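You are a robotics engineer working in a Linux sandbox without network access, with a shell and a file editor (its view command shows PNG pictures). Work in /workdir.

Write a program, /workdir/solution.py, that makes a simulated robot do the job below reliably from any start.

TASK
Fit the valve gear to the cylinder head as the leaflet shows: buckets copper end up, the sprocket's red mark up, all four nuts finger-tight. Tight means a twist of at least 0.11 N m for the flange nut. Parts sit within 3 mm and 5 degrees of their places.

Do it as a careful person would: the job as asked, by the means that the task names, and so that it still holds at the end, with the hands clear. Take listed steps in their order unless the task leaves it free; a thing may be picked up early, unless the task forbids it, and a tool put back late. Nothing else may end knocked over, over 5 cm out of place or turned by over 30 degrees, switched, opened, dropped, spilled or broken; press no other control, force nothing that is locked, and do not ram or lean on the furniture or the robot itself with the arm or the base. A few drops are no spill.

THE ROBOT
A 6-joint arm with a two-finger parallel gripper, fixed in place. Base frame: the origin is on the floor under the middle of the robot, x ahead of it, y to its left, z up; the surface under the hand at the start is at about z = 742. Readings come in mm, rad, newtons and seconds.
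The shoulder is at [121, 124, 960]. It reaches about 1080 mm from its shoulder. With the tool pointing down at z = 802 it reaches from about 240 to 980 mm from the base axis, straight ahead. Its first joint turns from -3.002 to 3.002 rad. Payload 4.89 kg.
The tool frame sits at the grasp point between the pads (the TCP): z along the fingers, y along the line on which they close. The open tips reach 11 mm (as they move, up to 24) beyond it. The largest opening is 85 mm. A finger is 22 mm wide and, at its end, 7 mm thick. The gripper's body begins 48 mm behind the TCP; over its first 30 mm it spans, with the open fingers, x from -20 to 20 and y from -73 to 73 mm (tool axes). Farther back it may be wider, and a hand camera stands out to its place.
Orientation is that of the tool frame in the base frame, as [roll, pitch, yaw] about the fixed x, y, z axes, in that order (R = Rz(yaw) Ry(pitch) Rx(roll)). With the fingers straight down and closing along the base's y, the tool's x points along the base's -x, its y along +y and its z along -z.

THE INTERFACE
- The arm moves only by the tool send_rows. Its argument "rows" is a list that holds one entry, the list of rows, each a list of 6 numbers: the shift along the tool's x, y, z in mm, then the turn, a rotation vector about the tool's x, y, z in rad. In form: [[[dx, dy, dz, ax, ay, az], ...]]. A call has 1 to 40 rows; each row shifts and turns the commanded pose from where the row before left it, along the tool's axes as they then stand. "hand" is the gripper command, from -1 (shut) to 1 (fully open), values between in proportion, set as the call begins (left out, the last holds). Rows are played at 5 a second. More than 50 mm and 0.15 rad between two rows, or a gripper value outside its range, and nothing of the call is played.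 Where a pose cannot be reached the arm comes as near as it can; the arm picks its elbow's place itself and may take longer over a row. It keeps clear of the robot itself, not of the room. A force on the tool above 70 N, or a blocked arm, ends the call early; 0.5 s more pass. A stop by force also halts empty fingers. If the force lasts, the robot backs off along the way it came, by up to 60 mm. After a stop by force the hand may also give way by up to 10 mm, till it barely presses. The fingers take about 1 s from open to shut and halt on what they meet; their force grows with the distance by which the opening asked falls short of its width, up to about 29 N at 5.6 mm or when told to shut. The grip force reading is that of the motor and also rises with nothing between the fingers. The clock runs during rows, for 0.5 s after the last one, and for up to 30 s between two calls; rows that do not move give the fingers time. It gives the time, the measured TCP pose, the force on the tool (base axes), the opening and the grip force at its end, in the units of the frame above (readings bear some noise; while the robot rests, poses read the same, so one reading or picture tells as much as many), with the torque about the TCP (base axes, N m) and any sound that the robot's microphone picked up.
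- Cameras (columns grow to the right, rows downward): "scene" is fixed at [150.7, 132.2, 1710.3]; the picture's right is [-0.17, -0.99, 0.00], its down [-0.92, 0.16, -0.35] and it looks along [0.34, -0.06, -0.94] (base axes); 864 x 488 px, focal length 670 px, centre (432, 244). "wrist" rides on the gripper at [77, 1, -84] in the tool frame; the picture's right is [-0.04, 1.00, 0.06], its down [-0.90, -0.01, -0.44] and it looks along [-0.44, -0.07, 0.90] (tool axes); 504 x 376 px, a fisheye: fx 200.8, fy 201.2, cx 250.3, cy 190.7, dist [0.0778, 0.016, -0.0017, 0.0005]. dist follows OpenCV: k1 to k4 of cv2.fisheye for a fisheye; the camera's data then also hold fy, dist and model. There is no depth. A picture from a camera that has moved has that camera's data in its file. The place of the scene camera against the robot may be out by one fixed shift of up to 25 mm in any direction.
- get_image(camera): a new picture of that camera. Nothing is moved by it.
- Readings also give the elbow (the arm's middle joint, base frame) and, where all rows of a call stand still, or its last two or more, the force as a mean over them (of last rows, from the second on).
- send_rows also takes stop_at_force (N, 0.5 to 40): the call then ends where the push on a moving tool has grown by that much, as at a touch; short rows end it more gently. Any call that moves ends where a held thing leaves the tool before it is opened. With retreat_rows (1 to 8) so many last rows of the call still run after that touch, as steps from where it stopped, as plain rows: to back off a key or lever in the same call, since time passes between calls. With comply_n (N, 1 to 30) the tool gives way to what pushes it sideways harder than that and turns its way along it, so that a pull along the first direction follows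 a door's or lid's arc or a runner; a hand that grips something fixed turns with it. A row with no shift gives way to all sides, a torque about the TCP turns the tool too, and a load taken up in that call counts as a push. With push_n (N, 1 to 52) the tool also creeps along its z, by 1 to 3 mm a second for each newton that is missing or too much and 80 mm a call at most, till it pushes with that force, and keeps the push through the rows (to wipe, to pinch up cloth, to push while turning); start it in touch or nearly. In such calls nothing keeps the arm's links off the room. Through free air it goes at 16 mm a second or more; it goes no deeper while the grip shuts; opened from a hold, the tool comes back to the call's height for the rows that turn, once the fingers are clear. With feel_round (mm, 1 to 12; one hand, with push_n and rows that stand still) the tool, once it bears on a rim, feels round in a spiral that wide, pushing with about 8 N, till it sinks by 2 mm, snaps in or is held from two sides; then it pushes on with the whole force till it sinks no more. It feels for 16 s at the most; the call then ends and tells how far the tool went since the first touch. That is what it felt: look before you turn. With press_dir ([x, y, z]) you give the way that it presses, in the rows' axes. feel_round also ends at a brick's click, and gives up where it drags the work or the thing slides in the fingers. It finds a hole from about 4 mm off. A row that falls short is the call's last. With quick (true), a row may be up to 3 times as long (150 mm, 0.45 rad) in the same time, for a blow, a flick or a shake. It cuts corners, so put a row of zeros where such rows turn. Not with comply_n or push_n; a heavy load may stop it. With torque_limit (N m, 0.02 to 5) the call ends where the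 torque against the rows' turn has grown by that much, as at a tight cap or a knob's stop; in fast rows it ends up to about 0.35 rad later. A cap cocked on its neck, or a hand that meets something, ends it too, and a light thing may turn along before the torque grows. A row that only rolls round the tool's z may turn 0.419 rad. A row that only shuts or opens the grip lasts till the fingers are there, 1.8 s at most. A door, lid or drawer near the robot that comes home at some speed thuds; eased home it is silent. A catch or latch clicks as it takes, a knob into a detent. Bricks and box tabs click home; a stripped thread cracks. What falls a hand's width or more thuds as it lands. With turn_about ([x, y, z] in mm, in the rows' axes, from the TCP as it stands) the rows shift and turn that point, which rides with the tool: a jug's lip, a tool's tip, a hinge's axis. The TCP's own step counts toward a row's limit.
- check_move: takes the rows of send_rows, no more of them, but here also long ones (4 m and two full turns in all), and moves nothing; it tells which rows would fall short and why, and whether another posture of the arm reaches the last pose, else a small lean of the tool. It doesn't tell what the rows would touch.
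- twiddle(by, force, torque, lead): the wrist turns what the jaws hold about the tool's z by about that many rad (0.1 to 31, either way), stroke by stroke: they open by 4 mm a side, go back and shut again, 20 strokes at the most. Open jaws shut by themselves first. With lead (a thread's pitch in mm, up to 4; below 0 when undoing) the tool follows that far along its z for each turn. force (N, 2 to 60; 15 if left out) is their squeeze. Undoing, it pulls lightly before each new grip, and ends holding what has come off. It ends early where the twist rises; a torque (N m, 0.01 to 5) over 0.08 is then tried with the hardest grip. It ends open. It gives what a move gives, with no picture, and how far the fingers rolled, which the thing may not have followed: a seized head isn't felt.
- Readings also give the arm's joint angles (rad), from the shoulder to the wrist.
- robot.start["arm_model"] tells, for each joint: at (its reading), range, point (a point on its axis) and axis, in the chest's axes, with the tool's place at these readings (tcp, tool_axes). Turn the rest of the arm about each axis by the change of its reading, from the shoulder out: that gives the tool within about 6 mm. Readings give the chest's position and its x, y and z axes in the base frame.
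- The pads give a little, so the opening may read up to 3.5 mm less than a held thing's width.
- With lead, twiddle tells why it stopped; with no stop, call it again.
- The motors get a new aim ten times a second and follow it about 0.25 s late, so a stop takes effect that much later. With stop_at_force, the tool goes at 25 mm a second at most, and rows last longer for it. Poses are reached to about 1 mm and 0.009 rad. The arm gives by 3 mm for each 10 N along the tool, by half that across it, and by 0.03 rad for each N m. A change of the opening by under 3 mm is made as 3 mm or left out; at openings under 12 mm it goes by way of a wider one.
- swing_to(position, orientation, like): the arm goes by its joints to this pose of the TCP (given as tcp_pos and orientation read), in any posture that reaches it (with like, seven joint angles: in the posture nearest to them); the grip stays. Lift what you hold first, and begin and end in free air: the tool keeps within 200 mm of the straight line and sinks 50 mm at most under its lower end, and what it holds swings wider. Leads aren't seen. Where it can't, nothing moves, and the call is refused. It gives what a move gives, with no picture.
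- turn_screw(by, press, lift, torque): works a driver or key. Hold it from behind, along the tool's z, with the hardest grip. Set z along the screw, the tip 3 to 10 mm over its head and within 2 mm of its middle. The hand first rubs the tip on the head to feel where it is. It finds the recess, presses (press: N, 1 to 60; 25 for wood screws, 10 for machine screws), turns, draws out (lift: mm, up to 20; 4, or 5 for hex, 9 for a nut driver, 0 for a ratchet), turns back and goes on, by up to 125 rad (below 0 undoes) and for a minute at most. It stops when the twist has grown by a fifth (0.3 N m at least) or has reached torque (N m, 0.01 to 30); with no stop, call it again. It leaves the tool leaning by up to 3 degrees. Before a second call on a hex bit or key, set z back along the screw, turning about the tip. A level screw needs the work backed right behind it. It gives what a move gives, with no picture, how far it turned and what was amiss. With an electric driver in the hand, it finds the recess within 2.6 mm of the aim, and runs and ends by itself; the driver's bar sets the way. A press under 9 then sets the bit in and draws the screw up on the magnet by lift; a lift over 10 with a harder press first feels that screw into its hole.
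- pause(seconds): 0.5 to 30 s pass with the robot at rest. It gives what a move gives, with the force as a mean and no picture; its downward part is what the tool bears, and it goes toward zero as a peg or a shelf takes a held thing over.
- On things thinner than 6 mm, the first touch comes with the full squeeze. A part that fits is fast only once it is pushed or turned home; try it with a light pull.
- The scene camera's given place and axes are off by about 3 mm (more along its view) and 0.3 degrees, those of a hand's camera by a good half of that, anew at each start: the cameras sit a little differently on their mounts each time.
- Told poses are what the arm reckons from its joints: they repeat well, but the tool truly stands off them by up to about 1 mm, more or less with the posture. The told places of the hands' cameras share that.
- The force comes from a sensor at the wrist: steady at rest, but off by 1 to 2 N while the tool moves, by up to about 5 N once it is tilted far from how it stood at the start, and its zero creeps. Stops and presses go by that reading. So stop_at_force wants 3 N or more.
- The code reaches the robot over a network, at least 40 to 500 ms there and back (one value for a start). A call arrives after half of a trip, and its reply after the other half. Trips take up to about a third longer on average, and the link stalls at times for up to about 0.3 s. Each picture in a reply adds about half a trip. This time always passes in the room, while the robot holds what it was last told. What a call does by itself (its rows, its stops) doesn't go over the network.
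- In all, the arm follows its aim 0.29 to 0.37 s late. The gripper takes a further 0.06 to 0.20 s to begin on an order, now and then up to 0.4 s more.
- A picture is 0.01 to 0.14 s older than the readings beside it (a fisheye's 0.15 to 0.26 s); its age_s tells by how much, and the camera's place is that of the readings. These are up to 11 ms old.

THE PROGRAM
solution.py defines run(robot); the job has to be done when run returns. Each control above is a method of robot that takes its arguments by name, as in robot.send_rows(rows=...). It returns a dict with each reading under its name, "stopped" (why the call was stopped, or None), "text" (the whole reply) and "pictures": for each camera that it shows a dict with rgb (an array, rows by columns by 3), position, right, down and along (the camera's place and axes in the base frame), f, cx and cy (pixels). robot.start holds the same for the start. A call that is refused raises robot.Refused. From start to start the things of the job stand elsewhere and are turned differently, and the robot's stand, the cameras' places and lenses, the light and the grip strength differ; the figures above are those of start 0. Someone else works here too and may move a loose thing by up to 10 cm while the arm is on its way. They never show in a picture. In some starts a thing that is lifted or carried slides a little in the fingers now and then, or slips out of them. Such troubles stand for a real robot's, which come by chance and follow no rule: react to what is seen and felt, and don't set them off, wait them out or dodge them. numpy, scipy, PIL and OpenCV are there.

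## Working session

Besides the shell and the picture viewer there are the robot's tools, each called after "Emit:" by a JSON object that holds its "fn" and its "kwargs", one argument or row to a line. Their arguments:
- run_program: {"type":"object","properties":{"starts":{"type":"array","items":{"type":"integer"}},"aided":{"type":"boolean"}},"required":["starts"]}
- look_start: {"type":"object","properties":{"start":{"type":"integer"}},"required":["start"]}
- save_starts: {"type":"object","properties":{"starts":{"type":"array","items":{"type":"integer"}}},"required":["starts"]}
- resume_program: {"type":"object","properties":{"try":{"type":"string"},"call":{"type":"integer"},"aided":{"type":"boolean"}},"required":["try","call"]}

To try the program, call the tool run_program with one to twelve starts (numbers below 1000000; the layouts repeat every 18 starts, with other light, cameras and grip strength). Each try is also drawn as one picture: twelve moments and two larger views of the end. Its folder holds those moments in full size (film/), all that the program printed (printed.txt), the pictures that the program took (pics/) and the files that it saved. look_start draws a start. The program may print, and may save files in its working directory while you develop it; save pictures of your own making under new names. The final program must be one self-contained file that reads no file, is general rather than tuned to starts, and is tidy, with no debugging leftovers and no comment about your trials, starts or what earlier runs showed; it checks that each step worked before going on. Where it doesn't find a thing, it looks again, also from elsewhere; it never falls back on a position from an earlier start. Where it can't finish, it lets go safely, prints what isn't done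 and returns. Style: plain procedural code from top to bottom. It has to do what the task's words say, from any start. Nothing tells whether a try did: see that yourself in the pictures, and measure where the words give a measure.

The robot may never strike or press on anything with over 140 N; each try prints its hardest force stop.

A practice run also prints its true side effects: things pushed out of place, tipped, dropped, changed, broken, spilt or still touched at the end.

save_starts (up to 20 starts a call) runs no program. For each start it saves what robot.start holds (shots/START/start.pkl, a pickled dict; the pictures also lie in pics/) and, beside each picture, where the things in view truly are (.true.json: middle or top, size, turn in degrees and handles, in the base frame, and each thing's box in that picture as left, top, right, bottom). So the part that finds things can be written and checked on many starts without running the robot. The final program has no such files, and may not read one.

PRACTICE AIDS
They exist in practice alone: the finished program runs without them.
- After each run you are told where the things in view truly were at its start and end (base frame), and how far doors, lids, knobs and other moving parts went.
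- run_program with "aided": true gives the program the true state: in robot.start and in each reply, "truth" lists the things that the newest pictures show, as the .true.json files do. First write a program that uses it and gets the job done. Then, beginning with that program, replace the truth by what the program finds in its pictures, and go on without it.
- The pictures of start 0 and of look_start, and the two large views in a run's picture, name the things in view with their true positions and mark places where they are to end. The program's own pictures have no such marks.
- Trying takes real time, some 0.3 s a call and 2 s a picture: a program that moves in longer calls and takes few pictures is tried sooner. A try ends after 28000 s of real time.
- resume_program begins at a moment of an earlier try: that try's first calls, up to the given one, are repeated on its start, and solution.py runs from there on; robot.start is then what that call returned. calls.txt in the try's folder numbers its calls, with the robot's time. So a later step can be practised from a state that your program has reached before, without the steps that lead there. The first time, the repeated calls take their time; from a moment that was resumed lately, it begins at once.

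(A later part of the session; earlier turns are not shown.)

```bash
cd /workdir && ls && wc -l src/* && cat src/a_shapes.py src/b_vision.py
```

```text
dev
pics
runs
shots
solution.py
src
start0
v
  224 src/a_shapes.py
  243 src/b_vision.py
  145 src/c_arm.py
  232 src/d_find.py
  345 src/e_work.py
 1189 total
"""Fits the valve gear to the cylinder head: buckets, oil pipe, camshaft, caps, nuts.

Lengths are in mm and poses are 4 x 4 matrices. Once the head is found, all poses are in the
bench frame: its origin is the middle of the head's top face, x runs along the camshaft's
seat and y points away from the robot.
"""
from types import SimpleNamespace

import cv2
import numpy as np
from numpy.linalg import inv, norm
from scipy.spatial import cKDTree
from scipy.spatial.transform import Rotation

PI = np.pi
SAME = np.eye(4)
TABLE, PLATE = -52.0, -46.5


# ---------------------------------------------------------------- poses

def shift(x=0.0, y=0.0, z=0.0):
    pose = np.eye(4)
    pose[:3, 3] = x, y, z
    return pose


def turn(x=0.0, y=0.0, z=0.0):
    pose = np.eye(4)
    pose[:3, :3] = cv2.Rodrigues(np.array([x, y, z], float))[0]
    return pose


def nudge(step):
    return shift(*step[:3]) @ turn(*step[3:6])


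def turn_of(pose):
    return Rotation.from_matrix(pose[:3, :3]).as_rotvec()


def carried(pose, points):
    return np.asarray(points) @ pose[:3, :3].T + pose[:3, 3]


def unit(vectors):
    return vectors / (norm(vectors, axis=-1, keepdims=True) + 1e-9)


# ---------------------------------------------------------------- shapes
# A shape has convex solids, each a list of planes, and edge samples, each made of a point,
# a tangent and the normals of the two faces that meet there.

ALONG_X = turn(*[2 * PI / 3 / 3 ** 0.5] * 3)


def circle(radius, x=0.0, y=0.0, corners=24):
    angles = np.arange(corners) * 2 * PI / corners
    return np.c_[x + radius * np.cos(angles), y + radius * np.sin(angles)]


def oblong(x0, x1, y0, y1):
    return np.array([[x0, y0], [x1, y0], [x1, y1], [x0, y1]], float)


def mark(outline, z, facing=1):
    """The border of a hole or of a darker patch on a face that looks up or down."""
    sides = np.roll(outline, -1, 0) - outline
    ends = np.r_[0, np.cumsum(norm(sides, axis=1))]
    count = max(12, int(ends[-1] / 2))
    way = (np.arange(count) + 0.5) * ends[-1] / count
    side = np.searchsorted(ends, way) - 1
    edges = np.zeros((count, 4, 3))
    edges[:, 1, :2] = unit(sides)[side]
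    edges[:, 0, :2] = outline[side] + edges[:, 1, :2] * (way - ends[side])[:, None]
    edges[:, 0, 2] = z
    edges[:, 1] *= facing
    edges[:, 2, 2] = facing
    return {"edges": edges, "solids": []}


def prism(outline, low, high):
    """A convex, counter-clockwise outline drawn out along z."""
    up = np.array([0.0, 0.0, 1.0])
    corners = np.c_[outline, np.zeros(len(outline))]
    normals = np.cross(unit(np.roll(corners, -1, 0) - corners), up)
    rims = np.vstack([mark(outline, low, -1)["edges"], mark(outline, high)["edges"]])
    rims[:, 3] = np.cross(rims[:, 1], rims[:, 2])
    heights = np.linspace(low, high, int((high - low) / 2) + 2)[1:-1]
    posts = [[corner + z * up, up, normals[i - 1], normals[i]]
             for i, corner in enumerate(corners) for z in heights]
    planes = np.vstack([np.c_[normals, (normals * corners).sum(1)], [0, 0, 1, high], [0, 0, -1, -low]])
    return {"edges": np.vstack([rims, np.reshape(posts, (-1, 4, 3))]), "solids": [planes]}


def block(x0, x1, y0, y1, z0, z1):
    return prism(oblong(x0, x1, y0, y1), z0, z1)


def top_of(shape):
    heights = shape["edges"][:, 0, 2]
    return dict(shape, edges=shape["edges"][heights == heights.max()])


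def bulk_of(shape):
    return dict(shape, edges=shape["edges"][:0])


def joined(shapes):
    return {"edges": np.vstack([shape["edges"] for shape in shapes]),
            "solids": [solid for shape in shapes for solid in shape["solids"]]}


def posed(pose, shape):
    edges = shape["edges"] @ pose[:3, :3].T
    edges[:, 0] += pose[:3, 3]
    solids = []
    for planes in shape["solids"]:
        normals = planes[:, :3] @ pose[:3, :3].T
        solids.append(np.c_[normals, planes[:, 3] + normals @ pose[:3, 3]])
    return {"edges": edges, "solids": solids}


BORES = (-75.0, -25.0, 25.0, 75.0)
STUDS = [(x, y) for x in (-50.0, 50.0) for y in (-24.0, 24.0)]


def head_shape():
    shapes = [top_of(block(-97.2, 97.2, -41, 53.4, -46, 0)), top_of(block(-124, 124, -61.5, 61.5, TABLE, PLATE)),
              bulk_of(block(-97, 97, -53, -41, -40, -8))]
    shapes += [mark(circle(14, x), 0) for x in BORES]
    shapes += [mark(circle(3.6, x, 44.3), 0) for x in (-20, 20)]
    shapes += [bulk_of(block(x - 8, x + 8, -10, 10, 0, 15)) for x in (-50, 50)]
    for x, y in STUDS:
        shapes.append(top_of(block(x - 8, x + 8, *sorted(np.sign(y) * np.array([9.3, 33])), 0, 22)))
        shapes.append(prism(circle(3.85, x, y, 16), 20, 51))
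        shapes.append(top_of(prism(circle(5.3, np.sign(x) * 115, np.sign(y) * 52.5, 12), -46, -42)))
    return joined(shapes)


def bucket_shape():
    return joined([prism(circle(12.9, corners=32), -13.5, 13.5), mark(circle(10.6), 13.5)])


def pipe_shape():
    shapes = [block(-10.4, 10.4, -5.9, 5.9, 15, 29)]
    for side in (-1, 1):
        path = np.array([(20, -29), (20, 13.7), (17.6, 19.6), (11.5, 22), (9, 22)]) * [side, 1]
        for (x, z), (dx, dz) in zip(path, np.diff(path, axis=0)):
            tube = prism(circle(2.9, corners=16), 0, np.hypot(dx, dz))
            tube["edges"] = tube["edges"][tube["edges"][:, 1, 2] > 0]
            shapes.append(posed(shift(x, 0, z) @ turn(y=np.arctan2(dx, dz)), tube))
    return joined(shapes)


def camshaft_shape():
    lobe = np.vstack([circle(4.7, 11.2, corners=18)[[-2, -1, 0, 1, 2]], circle(11.3)[4:21]])
    shapes = [prism(circle(7.4), -89.5, 113.5), prism(circle(26), 106, 113), block(-2.7, 2.7, 10, 27.5, 105.5, 113.5)]
    shapes += [prism(circle(8.9), x - 9, x + 9) for x in (-50, 50)]
    shapes += [prism(circle(11.3), x - 1.3, x + 1.3) for x in (39.5, 60.5)]
    shapes += [posed(turn(z=nose), prism(lobe, x - 6, x + 6)) for x, nose in zip(BORES, (0.63, 2.59, 2.86, 0.46))]
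    return posed(ALONG_X, joined(shapes))


def cap_shape():
    shapes = [block(-8, 8, -33, 33, -9, 9)]
    for side in (-1, 1):
        shapes += [mark(circle(4.2, 0, y), 9 * side, side) for y in (-24, 24)]
        shapes.append(posed(ALONG_X, mark(circle(9.3, 0, -9)[:13], 8 * side, side)))
    cap = joined(shapes)
    points = cap["edges"][:, 0]
    groove = block(-8, 8, -9.3, 9.3, -9, 0)["edges"]
    groove = groove[(groove[:, 2, 2] < 0) & (groove[:, 1, 0] != 0)] * [[1], [1], [1], [-1]]
    return dict(cap, edges=np.vstack([cap["edges"][(abs(points[:, 1]) > 9.3) | (points[:, 2] > -8.9)], groove]))


def nut_shape():
    return joined([prism(circle(8.3), -7, -5), prism(circle(6.7), -5.5, 7),
                   mark(circle(3.4), 7), mark(circle(3.4), -7, -1)])


def stand_shape(length, width, height, posts=()):
    """A wooden block, bolted down by two tabs."""
    shapes = [block(-length / 2, length / 2, -width / 2, width / 2, 0, height)]
    for side in (-1, 1):
        y = side * (width / 2 + 10)
        shapes += [top_of(block(-11, 11, y - 10, y + 10, 0, 3)), top_of(prism(circle(4.5, 0, y, 12), 3, 7))]
        shapes += [block(x - 6, x + 6, 16 * side - 4, 16 * side + 4, height, 37) for x in posts]
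    return joined(shapes)


def leaflet_shape():
    """The lower border of a sheet that leans back from its foot and is lighter than the bench."""
    edges = mark(oblong(-210, 210, 0, 290)[::-1], 0)["edges"]
    return posed(LEAFLET_LEAN, {"edges": edges[edges[:, 0, 1] < 150], "solids": []})


LEAFLET_LEAN = turn(x=1.105)
SHAPES = {"head": head_shape(), "bucket": bucket_shape(), "pipe": pipe_shape(), "camshaft": camshaft_shape(),
          "cap": cap_shape(), "nut": nut_shape(), "holder": stand_shape(70, 28, 16),
          "cradle": stand_shape(138, 42, 6, (-50, 50)), "leaflet": leaflet_shape()}

RED, COPPER, BRASS = 0.1, 0.72, 1.28
SPOTS = {"bucket": [(COPPER, np.c_[circle(7, corners=4), [13.5] * 4])],
         "nut": [(BRASS, np.c_[circle(5.2, corners=6), [5] * 6])],
         "pipe": [(COPPER, np.array([(x, 0, z) for x, z in ((-18, 19), (-14, 21.5), (14, 21.5), (18, 19))])),
                  (BRASS, np.c_[oblong(-6, 6, -3, 3), [25] * 4])],
         "camshaft": [(RED, np.array([(109.5, 0, 26)]))]}


def finger_reach(gap):
    return np.interp(gap, [30, 43, 66, 85], [24, 22, 17, 11])


def hand_boxes(gap):
    """Boxes (x0, x1, y0, y1, z0, z1) round the fingers and the gripper's body, in the tool frame."""
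    tip, half = finger_reach(gap), gap / 2
    boxes = [(-38, 38, -64, 64, -150, -75), (-20, 20, -half - 20, half + 20, -75, -48)]
    for thick, width, z0, z1 in ((7, 11, tip - 6, tip), (14, 11, tip - 40, tip - 6),
                                 (32, 18, tip - 62, tip - 40), (min(46, 74 - half), 20, -75, tip - 62)):
        boxes += [(-width, width, half, half + thick, z0, z1), (-width, width, -half - thick, -half, z0, z1)]
    return np.array(boxes)


# ---------------------------------------------------------------- pictures

def make_view(picture, tool=None, gap=85.0, gains=1.0):
    """A picture with its camera's pose and a mask of where it shows the room."""
    view = {key: picture[key] for key in ("f", "cx", "cy")}
    view.update(fy=picture.get("fy", picture["f"]), dist=picture.get("dist"), eye=SAME)
    rgb = np.asarray(picture["rgb"], np.float32)
    view["rgb"] = cv2.GaussianBlur(rgb, (0, 0), 0.6) * np.float32(gains * 100 / max(np.median(rgb), 10))
    eye = shift(*picture["position"])
    eye[:3, :3] = Rotation.from_matrix(np.array([picture[k] for k in ("right", "down", "along")]).T).as_matrix()
    clear = np.zeros(rgb.shape[:2], np.uint8)
    clear[3:-3, 3:-3] = 1
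    if tool is not None:
        clear *= cv2.circle(np.zeros_like(clear), (int(view["cx"]), int(view["cy"])), rgb.shape[1] // 2 - 6, 1, -1)
        view["mount"] = inv(tool) @ eye
        for box in hand_boxes(gap):
            spots = np.stack(np.meshgrid(*[np.linspace(*span, 5) for span in box.reshape(3, 2)]), -1)
            pixels = project(view, carried(inv(view["mount"]), spots.reshape(-1, 3)))
            cv2.fillConvexPoly(clear, cv2.convexHull(np.round(pixels).astype(np.int32)), 0)
    view.update(eye=eye, tool=tool, clear=clear, field=edge_field(view["rgb"]))
    return view


def project(view, points):
    q = (points - view["eye"][:3, 3]) @ view["eye"][:3, :3]
    if view["dist"] is None:
        scale = 1 / np.maximum(q[..., 2], 1)
    else:
        off = np.hypot(q[..., 0], q[..., 1]) + 1e-9
        angle = np.arctan2(off, q[..., 2])
        scale = angle * np.polyval([*view["dist"][::-1], 1], angle ** 2) / off
    return np.stack([view["cx"] + view["f"] * q[..., 0] * scale, view["cy"] + view["fy"] * q[..., 1] * scale], -1)


def sample(image, pixels, how=cv2.INTER_LINEAR):
    """The image's values at a list or a table of pixels; zero outside it."""
    if pixels.size == 0:
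        return np.zeros(pixels.shape[:-1] + image.shape[2:], image.dtype)
    if pixels.ndim == 2:
        return sample(image, pixels[None], how)[0]
    return cv2.remap(image, pixels.astype(np.float32), None, how)


def edge_field(rgb, blur=0.7):
    """Edge directions as vectors at twice their angle, of length near 1 on clear edges."""
    logs = np.log(np.maximum(rgb, 0) + 25)
    gx, gy = cv2.Scharr(logs, -1, 1, 0) / 32, cv2.Scharr(logs, -1, 0, 1) / 32
    mean = np.full((1, 3), 1 / 3)
    xx, yy, xy = [cv2.GaussianBlur(cv2.transform(p, mean), (0, 0), blur) for p in (gx * gx, gy * gy, gx * gy)]
    return np.dstack([xx - yy, 2 * xy]) / (xx + yy + 0.03 ** 2)[..., None]


def doubled(directions):
    x, y = np.moveaxis(unit(directions), -1, 0)
    return np.stack([x * x - y * y, 2 * x * y], -1)


def hidden(points, eye, solids):
    """Which points have one of the solids between them and the eye."""
    if not solids or not len(points):
        return np.zeros(len(points), bool)
    planes = np.vstack(solids)
    firsts = np.cumsum([0] + [len(solid) for solid in solids[:-1]])
    room = planes[:, 3] - 0.15 - points @ planes[:, :3].T
    rate = (eye - points) @ planes[:, :3].T + 1e-9
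    enter = np.maximum.reduceat(np.where(rate < 0, room / rate, 0), firsts, 1)
    leave = np.minimum.reduceat(np.where(rate > 0, room / rate, 1), firsts, 1)
    return (np.maximum(enter, 0) < np.minimum(leave, 1)).any(1)


def edges_facing(kind, pose, eye):
    """The edges, in the thing's own frame, that show from the eye."""
    edges = SHAPES[kind]["edges"]
    eye = carried(inv(pose), eye)
    front = np.einsum("nk,nfk->nf", eye - edges[:, 0], edges[:, 2:]) > 0
    sharp = (edges[:, 2] * edges[:, 3]).sum(1) < 0.7
    end_on = abs((unit(eye - edges[:, 0]) * edges[:, 1]).sum(1)) > 0.95
    edges = edges[front.any(1) & (sharp | ~front.all(1)) & ~end_on]
    return edges[~hidden(edges[:, 0], eye, SHAPES[kind]["solids"])]


def edges_seen(view, kind, pose, screens):
    edges = edges_facing(kind, pose, view["eye"][:3, 3])
    points = carried(pose, edges[:, 0])
    clear = sample(view["clear"], project(view, points), cv2.INTER_NEAREST) > 0
    return edges[clear & ~hidden(points, view["eye"][:3, 3], screens)]


def edge_pixels(view, pose, edges):
    """Where edges lie in a picture, and the directions across them."""
    pixels = project(view, carried(pose, edges[:, 0]))
    along = project(view, carried(pose, edges[:, 0] + 0.2 * edges[:, 1])) - pixels
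    return pixels, unit(along[:, ::-1] * [1, -1])


def agreement(view, pose, edges):
    pixels, across = edge_pixels(view, pose, edges)
    votes = (sample(view["field"], pixels) * doubled(across)).sum(1)
    inside, outside = [sample(view["rgb"], pixels + side * across)[:, 1:].sum(1) for side in (0.5, -0.5)]
    return np.where((inside > 1.15 * outside) & ~edges[:, 3].any(1), -abs(votes), votes)


def match(views, kind, pose, screens=()):
    """How well the pictures bear out a thing's edges: near 0 by chance, 1 at best."""
    votes = np.concatenate([agreement(view, pose, edges_seen(view, kind, pose, screens)) for view in views])
    return votes.sum() / (len(votes) + 5)


def tints(rgb):
    """Colours as complex numbers: how much redder than green, and how much greener than blue."""
    logs = np.log(np.maximum(rgb, 0) + 10)
    return logs[..., 0] - logs[..., 1] + 1j * (logs[..., 1] - logs[..., 2])


def likeness(rgb, hue):
    tint = tints(rgb)
    return np.minimum(abs(tint) / 0.65, 1) ** 2 * np.exp(-((np.angle(tint) - hue) / 0.3) ** 2)


def colour_match(views, kind, pose):
    """How well a thing's coloured spots show their colours, each in its best picture."""
    return np.mean([np.max([likeness(sample(view["rgb"], project(view, carried(pose, spots))), hue)
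                            for view in views], 0).mean() for hue, spots in SPOTS[kind]])


def trace(view, pose, edges, reach):
    """Pairs edge points with the strongest step in the picture within reach pixels."""
    pixels, across = edge_pixels(view, pose, edges)
    offsets = np.arange(-reach - 1, reach + 1.01, 0.25)
    values = sample(view["rgb"], pixels[:, None] + offsets[:, None] * across[:, None], cv2.INTER_CUBIC)
    changes, offsets = values[:, 4:] - values[:, :-4], offsets[3:-3]
    is_mark = ~edges[:, 3].any(1)
    steps = norm(changes, axis=2) * ~(is_mark[:, None] & (changes[..., 1:].sum(2) > 0))
    before, here, after = steps[:, :-2], steps[:, 1:-1], steps[:, 2:]
    peaks = np.sqrt(here) * ((here >= before) & (here >= after) & (here > 5)) / (1 + (offsets / reach) ** 2)
    found = peaks.max(1) > 0
    at = np.arange(len(edges)), peaks.argmax(1)
    fine = 0.125 * (before[at] - after[at]) / np.minimum(before[at] - 2 * here[at] + after[at], -1e-6)
    pixels = pixels + (offsets[at[1]] + fine)[:, None] * across
    return edges[found, 0], pixels[found], across[found]


def misfit(view, pose, traced):
    points, pixels, across = traced
    return ((project(view, carried(pose, points)) - pixels) * across).sum(1)


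def adjust(arrange, kind, spread, screens=(), reaches=(4, 3, 2, 1.5, 1.5)):
    """The numbers for which arrange(numbers), a list of (view, pose), fits the pictures best.

    spread tells how far from zero each number is likely to be; where it is zero, the number stays.
    """
    basis = np.diag(np.array(spread, float))[np.nonzero(spread)]
    values = np.zeros(len(basis))
    for stage, reach in enumerate(reaches):
        pairs = arrange(values @ basis)
        if stage % 3 == 0:
            edges = [edges_seen(view, kind, pose, screens) for view, pose in pairs]
        traces = [trace(view, pose, seen, reach) for (view, pose), seen in zip(pairs, edges)]
        errors = np.array([np.concatenate([misfit(*pair, traced) for pair, traced in zip(arrange(v @ basis), traces)])
                           for v in [values, *(values + 0.001 * np.eye(len(basis)))]])
        slopes = (errors[1:] - errors[0]) / 0.001
        step = np.zeros(len(basis))
        for _ in range(8):
            weighted = slopes / (1 + ((errors[0] + step @ slopes) / (reach / 4)) ** 2)
            step = -np.linalg.solve(weighted @ slopes.T + np.eye(len(basis)), weighted @ errors[0] + values)
        values += step
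    return values @ basis


def stirred(pose, step):
    """The pose shifted along, and turned in place about, the axes of the frame that it is given in."""
    return shift(*pose[:3, 3]) @ nudge(step) @ shift(*-pose[:3, 3]) @ pose


def fit(views, kind, pose, spread, screens=(), reaches=(4, 3, 2, 1.5, 1.5)):
    step = adjust(lambda v: [(view, stirred(pose, v)) for view in views], kind, spread, screens, reaches)
    return stirred(pose, step)


def level_grid(area, cell, z):
    x, y = np.meshgrid(np.arange(area[0], area[1], cell), np.arange(area[2], area[3], cell))
    return np.dstack([x, y, np.full_like(x, z, float)])


def from_above(views, area, cell, z, work=np.copy):
    """A map of the level z; each cell comes from the picture that looks most squarely down on it."""
    grid = level_grid(area, cell, z)
    chart, best = None, np.full(grid.shape[:2], np.inf)
    for view in views:
        pixels = project(view, grid)
        layer = work(cv2.remap(view["rgb"], pixels.astype(np.float32), None, cv2.INTER_LINEAR,
                               borderMode=cv2.BORDER_REPLICATE))
        chart = np.zeros_like(layer) if chart is None else chart
        slant = np.hypot(grid[..., 0] - view["eye"][0, 3], grid[..., 1] - view["eye"][1, 3])
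        better = (slant < best) & (sample(view["clear"], pixels, cv2.INTER_NEAREST) > 0)
        chart[better], best[better] = layer[better], slant[better]
    return chart


def sweep(views, kind, rest, area, count, headings=(0, 2 * PI), cell=1.5):
    """The likeliest poses of a thing that lies like rest, anywhere in the area, turned any way."""
    edges = edges_facing(kind, rest, rest[:3, 3] + [0.1, 0.1, 400])
    edges = edges[np.random.default_rng(0).permutation(len(edges))[:200]]
    points = carried(rest, edges[:, 0])
    wanted = doubled(edges[:, 1] @ rest[:2, :3].T) @ [-1, 1j]
    radius = norm(points[:, :2], axis=1).max() + 3
    margin = int(radius / cell) + 2
    wide = np.array(area) + margin * cell * np.array([-1, 1, -1, 1])
    layer = np.unique(np.round((points[:, 2].max() - points[:, 2]) / (4 * cell)), return_inverse=True)[1]
    charts = [from_above(views, wide, cell, points[layer == i, 2].mean(), edge_field).view(np.complex64)[..., 0]
              for i in range(layer.max() + 1)]
    busy = cv2.dilate(abs(charts[np.bincount(layer).argmax()]), np.ones((int(30 / cell),) * 2)) > 0.6
    row, column = np.nonzero(busy[margin:-margin, margin:-margin])
    for hue, spots in SPOTS.get(kind, ()):
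        spots = carried(rest, spots)
        points = np.vstack([spots, points])
        wanted = np.r_[[4.0] * len(spots), wanted]
        layer = np.r_[[len(charts)] * len(spots), layer]
        charts.append(likeness(from_above(views, wide, cell, spots[:, 2].mean()), hue))
    turning = 2 * (np.arange(len(points)) >= len(points) - len(edges))
    columns, charts, found = busy.shape[1], np.array(charts, np.complex64).ravel(), []
    for heading in np.linspace(*headings, int(np.ptp(headings) * radius / (2.5 * cell)) + 1, endpoint=False):
        offsets = np.round(carried(turn(z=heading), points)[:, :2] / cell).astype(int) @ [1, columns] + layer * busy.size
        weights = (wanted * np.exp(-1j * turning * heading)).astype(np.complex64)
        cells = (row + margin) * columns + column + margin
        scores = np.zeros(len(cells), np.float32)
        for i, (offset, weight) in enumerate(zip(offsets, weights)):
            scores += (charts[cells + offset] * weight).real
            if i % 32 == 31 and len(cells) > 200 * count:
                keep = np.argpartition(-scores, len(cells) // 8)[:len(cells) // 8]
                cells, scores = cells[keep], scores[keep]
        found.append(np.c_[scores, wide[0] + cells % columns * cell, wide[2] + cells // columns * cell,
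                           np.full(len(cells), heading)])
    found, poses = np.vstack(found), []
    while len(found) and len(poses) < count:
        _, x, y, heading = found[found[:, 0].argmax()]
        poses.append(shift(x, y) @ turn(z=heading) @ rest)
        other_way = (np.cos(found[:, 3] - heading) < 0.5) & (np.ptp(headings) > 4)
        found = found[(np.hypot(found[:, 1] - x, found[:, 2] - y) > 7 * cell) | other_way]
    return poses
```

```bash
cd /workdir && cat src/c_arm.py src/d_find.py
```

```text
# ---------------------------------------------------------------- the arm

DOWN = turn(z=PI / 2) @ turn(y=PI)  # fingers down and closing along x, camera toward the robot
TRAVEL = 105.0                      # height of the TCP that clears the studs
LANE = 45.0                         # up to this y the hand may turn without meeting a leaflet
STILL = [0.0] * 6


class Trouble(Exception):
    """A step did not work."""


def note(job, reply):
    tool = shift(*reply["tcp_pos"])
    tool[:3, :3] = Rotation.from_euler("xyz", reply["orientation"]).as_matrix()
    job.tool, job.gap = inv(job.bench) @ tool, reply["finger_gap"]


def outward(job, pose):
    return (pose[:3, 3] - carried(inv(job.bench), job.pivot)) * [1, 1, 0]


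def easy_heading(job, pose):
    """The hand's heading at which the last joint stands in the middle of its range."""
    x, y, _ = outward(job, pose)
    return np.arctan2(-x, y) - np.arcsin(min(133 / np.hypot(x, y), 1))


def posture(job, pose):
    """A tool pose as position, lean and heading, the heading within the last joint's range."""
    lean = unit(np.cross([0, 0, -1], pose[:3, 2])) * np.arccos(np.clip(-pose[2, 2], -1, 1))
    level = turn(*-lean) @ pose @ inv(DOWN)
    easy = easy_heading(job, pose)
    return np.r_[pose[:3, 3], lean[:2], easy + (np.arctan2(level[1, 0], level[0, 0]) - easy + PI) % (2 * PI) - PI]


def rows_through(job, poses, stride, spin=0.14):
    rows, here = [], job.tool
    for pose in poses:
        start, end = posture(job, here), posture(job, pose)
        way = end - start
        count = int(max(norm(way[:3]) / stride, (norm(way[3:5]) + abs(way[5])) / spin)) + 1
        for x, y, z, lean_x, lean_y, heading in np.linspace(start, end, count + 1)[1:]:
            there = shift(x, y, z) @ turn(lean_x, lean_y) @ turn(z=heading) @ DOWN
            step, here = inv(here) @ there, there
            rows.append(np.r_[step[:3, 3], turn_of(step)].tolist())
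    return rows


def play(job, rows, **options):
    """Sends the rows. Returns whether a touch, if one was asked for, ended them."""
    for first in range(0, len(rows), 40):
        reply = job.robot.send_rows(rows=[rows[first:first + 40]], **options)
        note(job, reply)
        if reply["stopped"] and "as much as was asked" in reply["stopped"]:
            return True
        if reply["stopped"]:
            raise Trouble(reply["stopped"])
    return False


def move(job, poses, stride=45.0, **options):
    if play(job, rows_through(job, poses, stride) + [STILL] * 2, **options):
        raise Trouble("the hand met something")
    if norm(job.tool[:3, 3] - poses[-1][:3, 3]) > 15:
        raise Trouble("the arm fell short")


def creep(job, way, stride, force):
    """Shifts the hand without turning it. Returns whether it met that force."""
    count = int(norm(way) / stride) + 1
    return play(job, [[*(np.array(way) @ job.tool[:3, :3] / count).tolist(), 0, 0, 0]] * count, stop_at_force=force)


def can_reach(job, poses):
    return "would fall short" not in job.robot.check_move(rows=[rows_through(job, poses, 300, 0.8)])


def settle(job, pose, point):
    """The arm stops a little off its aim: brings a point of the tool frame right over its place."""
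    for within in (0.4, 0.45, 0.5, 0.6, 0.7, 0.8):
        miss = carried(pose - job.tool, point) * [1, 1, 0]
        if norm(miss) < within:
            return
        if creep(job, miss - 0.25 * unit(miss), 5, 8):
            raise Trouble("the hand met something")


def hand_for(gap):
    return float(min(gap / 42.5 - 1, 1))


def set_gap(job, gap):
    note(job, job.robot.send_rows(rows=[[STILL]], hand=hand_for(gap)))


def raised(pose, height=TRAVEL):
    """The pose lifted to the height, and further where the hand leans."""
    return shift(z=max(height + 60 * (1 + pose[2, 2]) - pose[2, 3], 0)) @ pose


def in_lane(pose):
    return shift(y=min(LANE - pose[1, 3], 0)) @ pose


def route(job, pose, height=TRAVEL):
    """Straight up, then across to above the pose, turning only in the lane."""
    start, end = raised(job.tool, height), raised(pose, height)
    if norm(start[:2, 3] - end[:2, 3]) < 25 and norm(turn_of(inv(start) @ end)) < 0.3:
        return [start, end]
    return [start] + [in_lane(stop) for stop in (start, end) if stop[1, 3] > LANE] + [end]


def clearance(points, tool, gap):
    """The least distance from the points to the hand, its camera and the wrist."""
    boxes = np.vstack([hand_boxes(gap), (30, 104, -28, 28, -135, -76), (-55, 55, -55, 55, -310, -150)])
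    local = carried(inv(tool), points)
    local = local[(abs(local - [25, 0, -140]) < [100, 95, 190]).all(1), None]
    beyond = np.maximum(boxes[:, 0::2] - local, local - boxes[:, 1::2])
    return (norm(np.maximum(beyond, 0), axis=2) + np.minimum(beyond.max(2), 0)).min(initial=20)


def room(points, tool, gap):
    """The hand's clearance at a pose and on its way there."""
    above = raised(tool)
    stops = [tool, (tool + above) / 2, above, (above + in_lane(above)) / 2, in_lane(above)]
    return min([clearance(points, stop, gap) for stop in stops] + [carried(tool, (104, 0, -76))[2] - TABLE])


def look(job):
    picture = job.robot.get_image(camera="wrist")["pictures"]["wrist"]
    view = make_view(picture, job.bench @ job.tool, job.gap, job.gains)
    return dict(view, eye=inv(job.bench) @ view["eye"] @ job.camera_fix, tool=job.tool)


def viewpoint(x, y, z, heading=0.0, tilt=0.0):
    """The tool pose that puts the hand's camera at about this place."""
    return shift(x, y, z) @ turn(z=heading) @ DOWN @ turn(y=tilt) @ shift(-80, 0, 83)


def look_from(job, pose):
    move(job, [raised(job.tool), pose] if job.tool[2, 3] < TRAVEL - 3 else [pose], hand=1)
    return look(job)


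# ---------------------------------------------------------------- finding things

AREA = (-400, 460, -260, 260)
WIDE_AREA = (-620, 680, -270, 330)
SURVEY = [(290, -150), (290, 0), (40, 20), (-210, 10), (-210, -150), (40, -160)]
WIDE_SURVEY = [(-90, -80), (-430, -150), (-430, 0), (-90, 30), (170, 30), (480, -20), (480, -160), (170, -80)]
HEAD_SURVEY = [(60, -80, 190), (-60, -80, 190), (-140, 0, 190, -1.57), (-50, 0, 190, -1.57), (0, 70, 190, -1.57),
               (50, 0, 190, 1.57), (140, 0, 190, 1.57)]

# The ways in which a thing can lie on a level face, the right way up first,
# each with the angle through which it has to turn before it looks the same again.
RESTS = {
    "holder": [(SAME, PI)],
    "cradle": [(SAME, PI)],
    "camshaft": [(shift(z=34), 2 * PI), (shift(z=18) @ turn(y=-0.08), 2 * PI)],
    "pipe": [(shift(z=33), PI), (shift(z=5.3) @ turn(x=1.53), 2 * PI)],
    "cap": [(shift(z=9), PI), (shift(z=8) @ turn(y=PI / 2), 2 * PI), (shift(z=9) @ turn(y=PI), PI)],
    "bucket": [(shift(z=13.5), 0), (shift(z=13) @ turn(y=PI / 2), 2 * PI), (shift(z=13.5) @ turn(y=PI), 0)],
    "nut": [(shift(z=7), 0), (shift(z=7.4) @ turn(y=1.73), 2 * PI), (shift(z=7) @ turn(y=PI), 0)],
}
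ROUND = ("bucket", "nut")
LEAST_MATCH = {"head": 0.42, "leaflet": 0.35, "holder": 0.35, "cradle": 0.2, "camshaft": 0.25,
               "pipe": 0.28, "cap": 0.4, "bucket": 0.4, "nut": 0.35}


def screens(job, but=None):
    return [solid for thing in job.things if thing is not but for solid in posed(thing.pose, SHAPES[thing.kind])["solids"]]


def outline_points(kind, pose):
    return carried(pose, SHAPES[kind]["edges"][:, 0])


def obstacles(job, but=None):
    points = np.vstack(job.clutter + [outline_points(thing.kind, thing.pose) for thing in job.things if thing is not but])
    return points[np.unique(np.round(points / 4), axis=0, return_index=True)[1]]


def nearest_views(views, pose, count):
    return sorted(views, key=lambda view: norm(view["eye"][:3, 3] - pose[:3, 3]))[:count]


def head_in(view, area):
    poses = [fit([view], "head", pose, [5, 5, 15, 0, 0, 0.05], reaches=(6, 5, 4, 3, 2))
             for pose in sweep([view], "head", SAME, area, 5, cell=2.5)]
    best = max(poses, key=lambda pose: match([view], "head", pose), default=None)
    return best if poses and match([view], "head", best) > LEAST_MATCH["head"] else None


def rebase(job, frame):
    job.bench, job.tool = job.bench @ frame, inv(frame) @ job.tool


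def find_head(job):
    """Looks for the head where the scene camera shows it, then all over the bench."""
    scene = make_view(job.robot.start["pictures"]["scene"])
    guess = head_in(dict(scene, eye=inv(job.bench) @ scene["eye"]), (-800, 800, 50, 850))
    places = [turn(z=bearing) @ shift(y=540) for bearing in (0, -0.45, -0.9, -1.35, 0.45, 0.9, 1.35)]
    for place in places if guess is None else [guess] + places:
        move(job, [raised(job.tool, 310), place @ viewpoint(0, -110, 393)])
        head = head_in(look(job), np.repeat(place[:2, 3], 2) + [-260, 260, -260, 260])
        if head is not None:
            return rebase(job, head)
    raise Trouble("the cylinder head is not to be seen")


def calibrate(job):
    """Measures the head's pose, the camera's seat on the hand and the colour of the light."""
    move(job, [viewpoint(0, -80, 393)])
    views = [look_from(job, viewpoint(*spot)) for spot in (
        (0, -60, 290), (0, -10, 190), (-20, 0, 190, -1.57), (-90, 0, 170, -1.57, -0.3),
        (20, 0, 190, 1.57), (90, 0, 170, 1.57, -0.3), (0, -140, 200))]

    def arrange(values):
        return [(dict(view, eye=view["eye"] @ nudge(values[6:])), nudge(values)) for view in views]

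    values = adjust(arrange, "head", [5, 5, 10, 0.002, 0.002, 0.05, 4, 4, 4, 0.01, 0.01, 0.01],
                    reaches=(7, 6, 5, 4, 3, 3, 2, 1.5, 1.5, 1.5))
    if min(match([view], "head", pose) for view, pose in arrange(values)) < LEAST_MATCH["head"]:
        raise Trouble("the pictures of the head do not agree")
    view, head = arrange(values)[0]
    grey = sample(view["rgb"], project(view, carried(head, level_grid((-8, 8, -30, 30), 4, 0)))).mean((0, 1))
    job.gains, job.camera_fix = grey.mean() / grey, nudge(values[6:])
    rebase(job, head)
    job.things = [SimpleNamespace(kind="head", pose=SAME, loose=False)]


def roll_by_mark(views, pose):
    """The camshaft's pose, rolled so that its red mark lies where the pictures show red."""
    poses = [pose @ turn(x=roll) for roll in np.arange(-PI, PI, 0.06)]
    bar = np.array([(x, 0, z) for x in (105.5, 113.5) for z in (14, 20, 26)])
    red = [sum(likeness(sample(view["rgb"], project(view, carried(rolled, bar))), RED).sum() for view in views)
           for rolled in poses]
    return poses[np.argmax(np.roll(red, 1) + red + np.roll(red, -1))]


def is_upright(pose):
    return pose[2, 2] > 0.7


def underside(kind, pose):
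    return outline_points(kind, pose)[:, 2].min()


def looseness(kind, pose, resting=True):
    """How far a thing's pose may be off: less so where it rests on a face of known height."""
    if kind == "camshaft":
        return [3, 3, 3, 0.1, 0.1, 0.05]
    spin = 0 if kind in ROUND and abs(pose[2, 2]) > 0.99 else 0.1
    return [3, 3, 0.5, 0.01, 0.01, spin] if resting else [3, 3, 4, 0.2, 0.2, spin]


def merit(views, kind, pose, solids):
    """How sure it is that the thing lies there; zero where its edges or its colours are missing."""
    edges = match(views, kind, pose, solids)
    colour = colour_match(views, kind, pose) if kind in SPOTS else 1.0
    if edges < LEAST_MATCH[kind] or (colour < 0.25 and (kind != "bucket" or is_upright(pose))):
        return 0.0
    return edges + 0.3 * colour


def overlaps(job, kind, pose):
    """Whether a thing at this pose would reach well into one that is already known."""
    points = outline_points(kind, pose)[::5]
    core = (points + points.mean(0)) / 2
    core = core[core[:, 2] >= np.median(core[:, 2])]
    inside = [(core @ planes[:, :3].T < planes[:, 3] + 1).all(1) for planes in screens(job)]
    return np.any(inside, 0).mean() > 0.25


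def guesses(views, kind, area, rests, levels=(TABLE,), count=12):
    """Rough poses at which a thing of this kind may lie in the area."""
    cell = 2.0 if kind in ("camshaft", "cradle", "holder") else 1.5
    poses = [pose for level in levels for rest, span in rests
             for pose in sweep(views, kind, shift(z=level) @ rest, area, count, (0, span), cell)]
    return poses + [shift(z=PLATE - TABLE) @ pose for pose in poses if (abs(pose[:3, 3] - [0, 0, -40]) < [125, 62, 9]).all()]


def sightings(job, views, kind, poses, resting=True):
    """The things that the pictures bear out near the poses, the surest first."""
    solids, things = screens(job), []
    for pose in poses:
        if not overlaps(job, kind, pose):
            near = nearest_views(views, pose, 3 if resting else 5)
            pose = roll_by_mark(near, pose) if kind == "camshaft" else pose
            if not resting:
                pose = fit(near, kind, pose, looseness(kind, pose, False), solids, (7, 6, 5))
            pose = fit(near, kind, pose, looseness(kind, pose, resting), solids)
            things.append(SimpleNamespace(kind=kind, pose=pose, score=merit(near, kind, pose, solids), loose=kind in SEATS))
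    things = sorted((thing for thing in things if thing.score and not overlaps(job, kind, thing.pose)),
                    key=lambda thing: -thing.score)
    return [thing for i, thing in enumerate(things) if all(apart(thing.pose, other.pose) > 12 for other in things[:i])]


def apart(pose, other):
    return norm((pose - other)[:3, 3])


def examine(job, kind, pose):
    """Looks at a supposed part closely from all sides and, if it is there, notes how it lies."""
    points, views = np.vstack([obstacles(job), outline_points(kind, pose)]), []
    for heading in easy_heading(job, pose) + np.array([2.3, 0.8, -0.8, -2.3, 0]):
        tools = [shift(*pose[:3, 3]) @ shift(z=height) @ turn(z=heading) @ DOWN for height in (55, 100, 150, 250)]
        tools = [tool for tool in tools if room(points, tool, 85) > 6]
        if tools and len(views) < 4 and can_reach(job, route(job, tools[0]) + tools[:1]):
            move(job, route(job, tools[0]) + tools[:1], hand=1)
            views.append(look(job))
    if not views:
        return job.things.append(SimpleNamespace(kind=kind, pose=pose, score=0.1, loose=True))
    area = np.repeat(pose[:2, 3], 2) + [-30, 30, -30, 30]
    poses = [pose] + guesses(views, kind, area, RESTS[kind], [max(underside(kind, pose), TABLE)], 3)
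    for thing in sightings(job, views, kind, poses, False)[:1]:
        job.things.append(thing)


def chart_surroundings(job, views):
    """Notes what the hand has to keep clear of: fixtures, leaflets and the neighbours' things."""
    for kind in ("holder", "cradle"):
        job.things += sightings(job, views, kind, guesses(views, kind, AREA, RESTS[kind], count=6))[:1]
    job.clutter = [block(-97, 97, -55, -41, -40, -6)["edges"][:, 0]]
    for area in ((-800, -380, 60, 280), (-250, 250, 60, 280), (330, 800, 40, 280)):
        for pose in sweep(views, "leaflet", shift(z=TABLE), area, 1, (-0.6, 0.6), 3):
            near = nearest_views(views, pose, 3)
            pose = fit(near, "leaflet", pose, [5, 5, 0, 0, 0, 0.05])
            if match(near, "leaflet", pose) > LEAST_MATCH["leaflet"]:
                job.clutter.append(carried(pose @ LEAFLET_LEAN, level_grid((-210, 211, 0, 301), 15, 0)).reshape(-1, 3))
    area = (-560, 620, -250, 160)
    gaudy = (abs(tints(from_above(views, area, 4, TABLE + 25))) > 0.65).astype(np.uint8)
    gaudy = cv2.morphologyEx(gaudy, cv2.MORPH_OPEN, np.ones((11, 11)))
    job.clutter.append(level_grid(area, 4, TABLE + 32)[cv2.morphologyEx(gaudy, cv2.MORPH_GRADIENT, np.ones((2, 2))) > 0])


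def missing(job, kind):
    return len(SEATS[kind]) - sum(thing.kind == kind for thing in job.things)


def admit(job, things, is_plain=lambda thing: False):
    """Takes sighted parts for what is missing, after a closer look unless the case is plain."""
    doubts = 0
    for thing in things:
        # The nuts beyond this job's end of the bench belong to the gearbox.
        foreign = thing.kind == "nut" and thing.pose[0, 3] < -320
        if missing(job, thing.kind) and not foreign and not overlaps(job, thing.kind, thing.pose):
            if is_plain(thing):
                job.things.append(thing)
            elif doubts < 3:
                examine(job, thing.kind, thing.pose)
                doubts += 1


def survey(job, wanted, thorough=False):
    """Finds the parts that are not fitted yet, and searches on if one of the wanted kind is astray."""
    before = [thing for thing in job.things if thing.loose]
    job.things = [thing for thing in job.things if not thing.loose]
    views = [look_from(job, viewpoint(x, y, 230)) for x, y in SURVEY + WIDE_SURVEY * thorough]
    first = not job.clutter
    if first:
        chart_surroundings(job, views)
    for kind in ("camshaft", "pipe", "cap", "bucket", "nut"):
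        if missing(job, kind):
            poses = guesses(views, kind, AREA, RESTS[kind][:2 if kind == "camshaft" else 1], count=6 * missing(job, kind))
            poses += [thing.pose for thing in before if thing.kind == kind]
            admit(job, sightings(job, views, kind, poses),
                  lambda thing: first or any(apart(thing.pose, old.pose) < 4 for old in before))
    if missing(job, wanted):
        admit(job, sightings(job, views, wanted, guesses(views, wanted, WIDE_AREA if thorough else AREA, RESTS[wanted])))
    if missing(job, wanted):
        views = [look_from(job, viewpoint(*spot)) for spot in HEAD_SURVEY]
        cocked = [(shift(z=10) @ turn(y=0.5), 2 * PI)] * (wanted in ROUND)
        poses = guesses(views, wanted, (-110, 110, -60, 60), RESTS[wanted] + cocked, (0, 8.5, 22, 40), 4)
        poses += [seat @ turn(y=over) for seat in SEATS[wanted] for over in (0, PI)]
        admit(job, sightings(job, views, wanted, poses, False))
```

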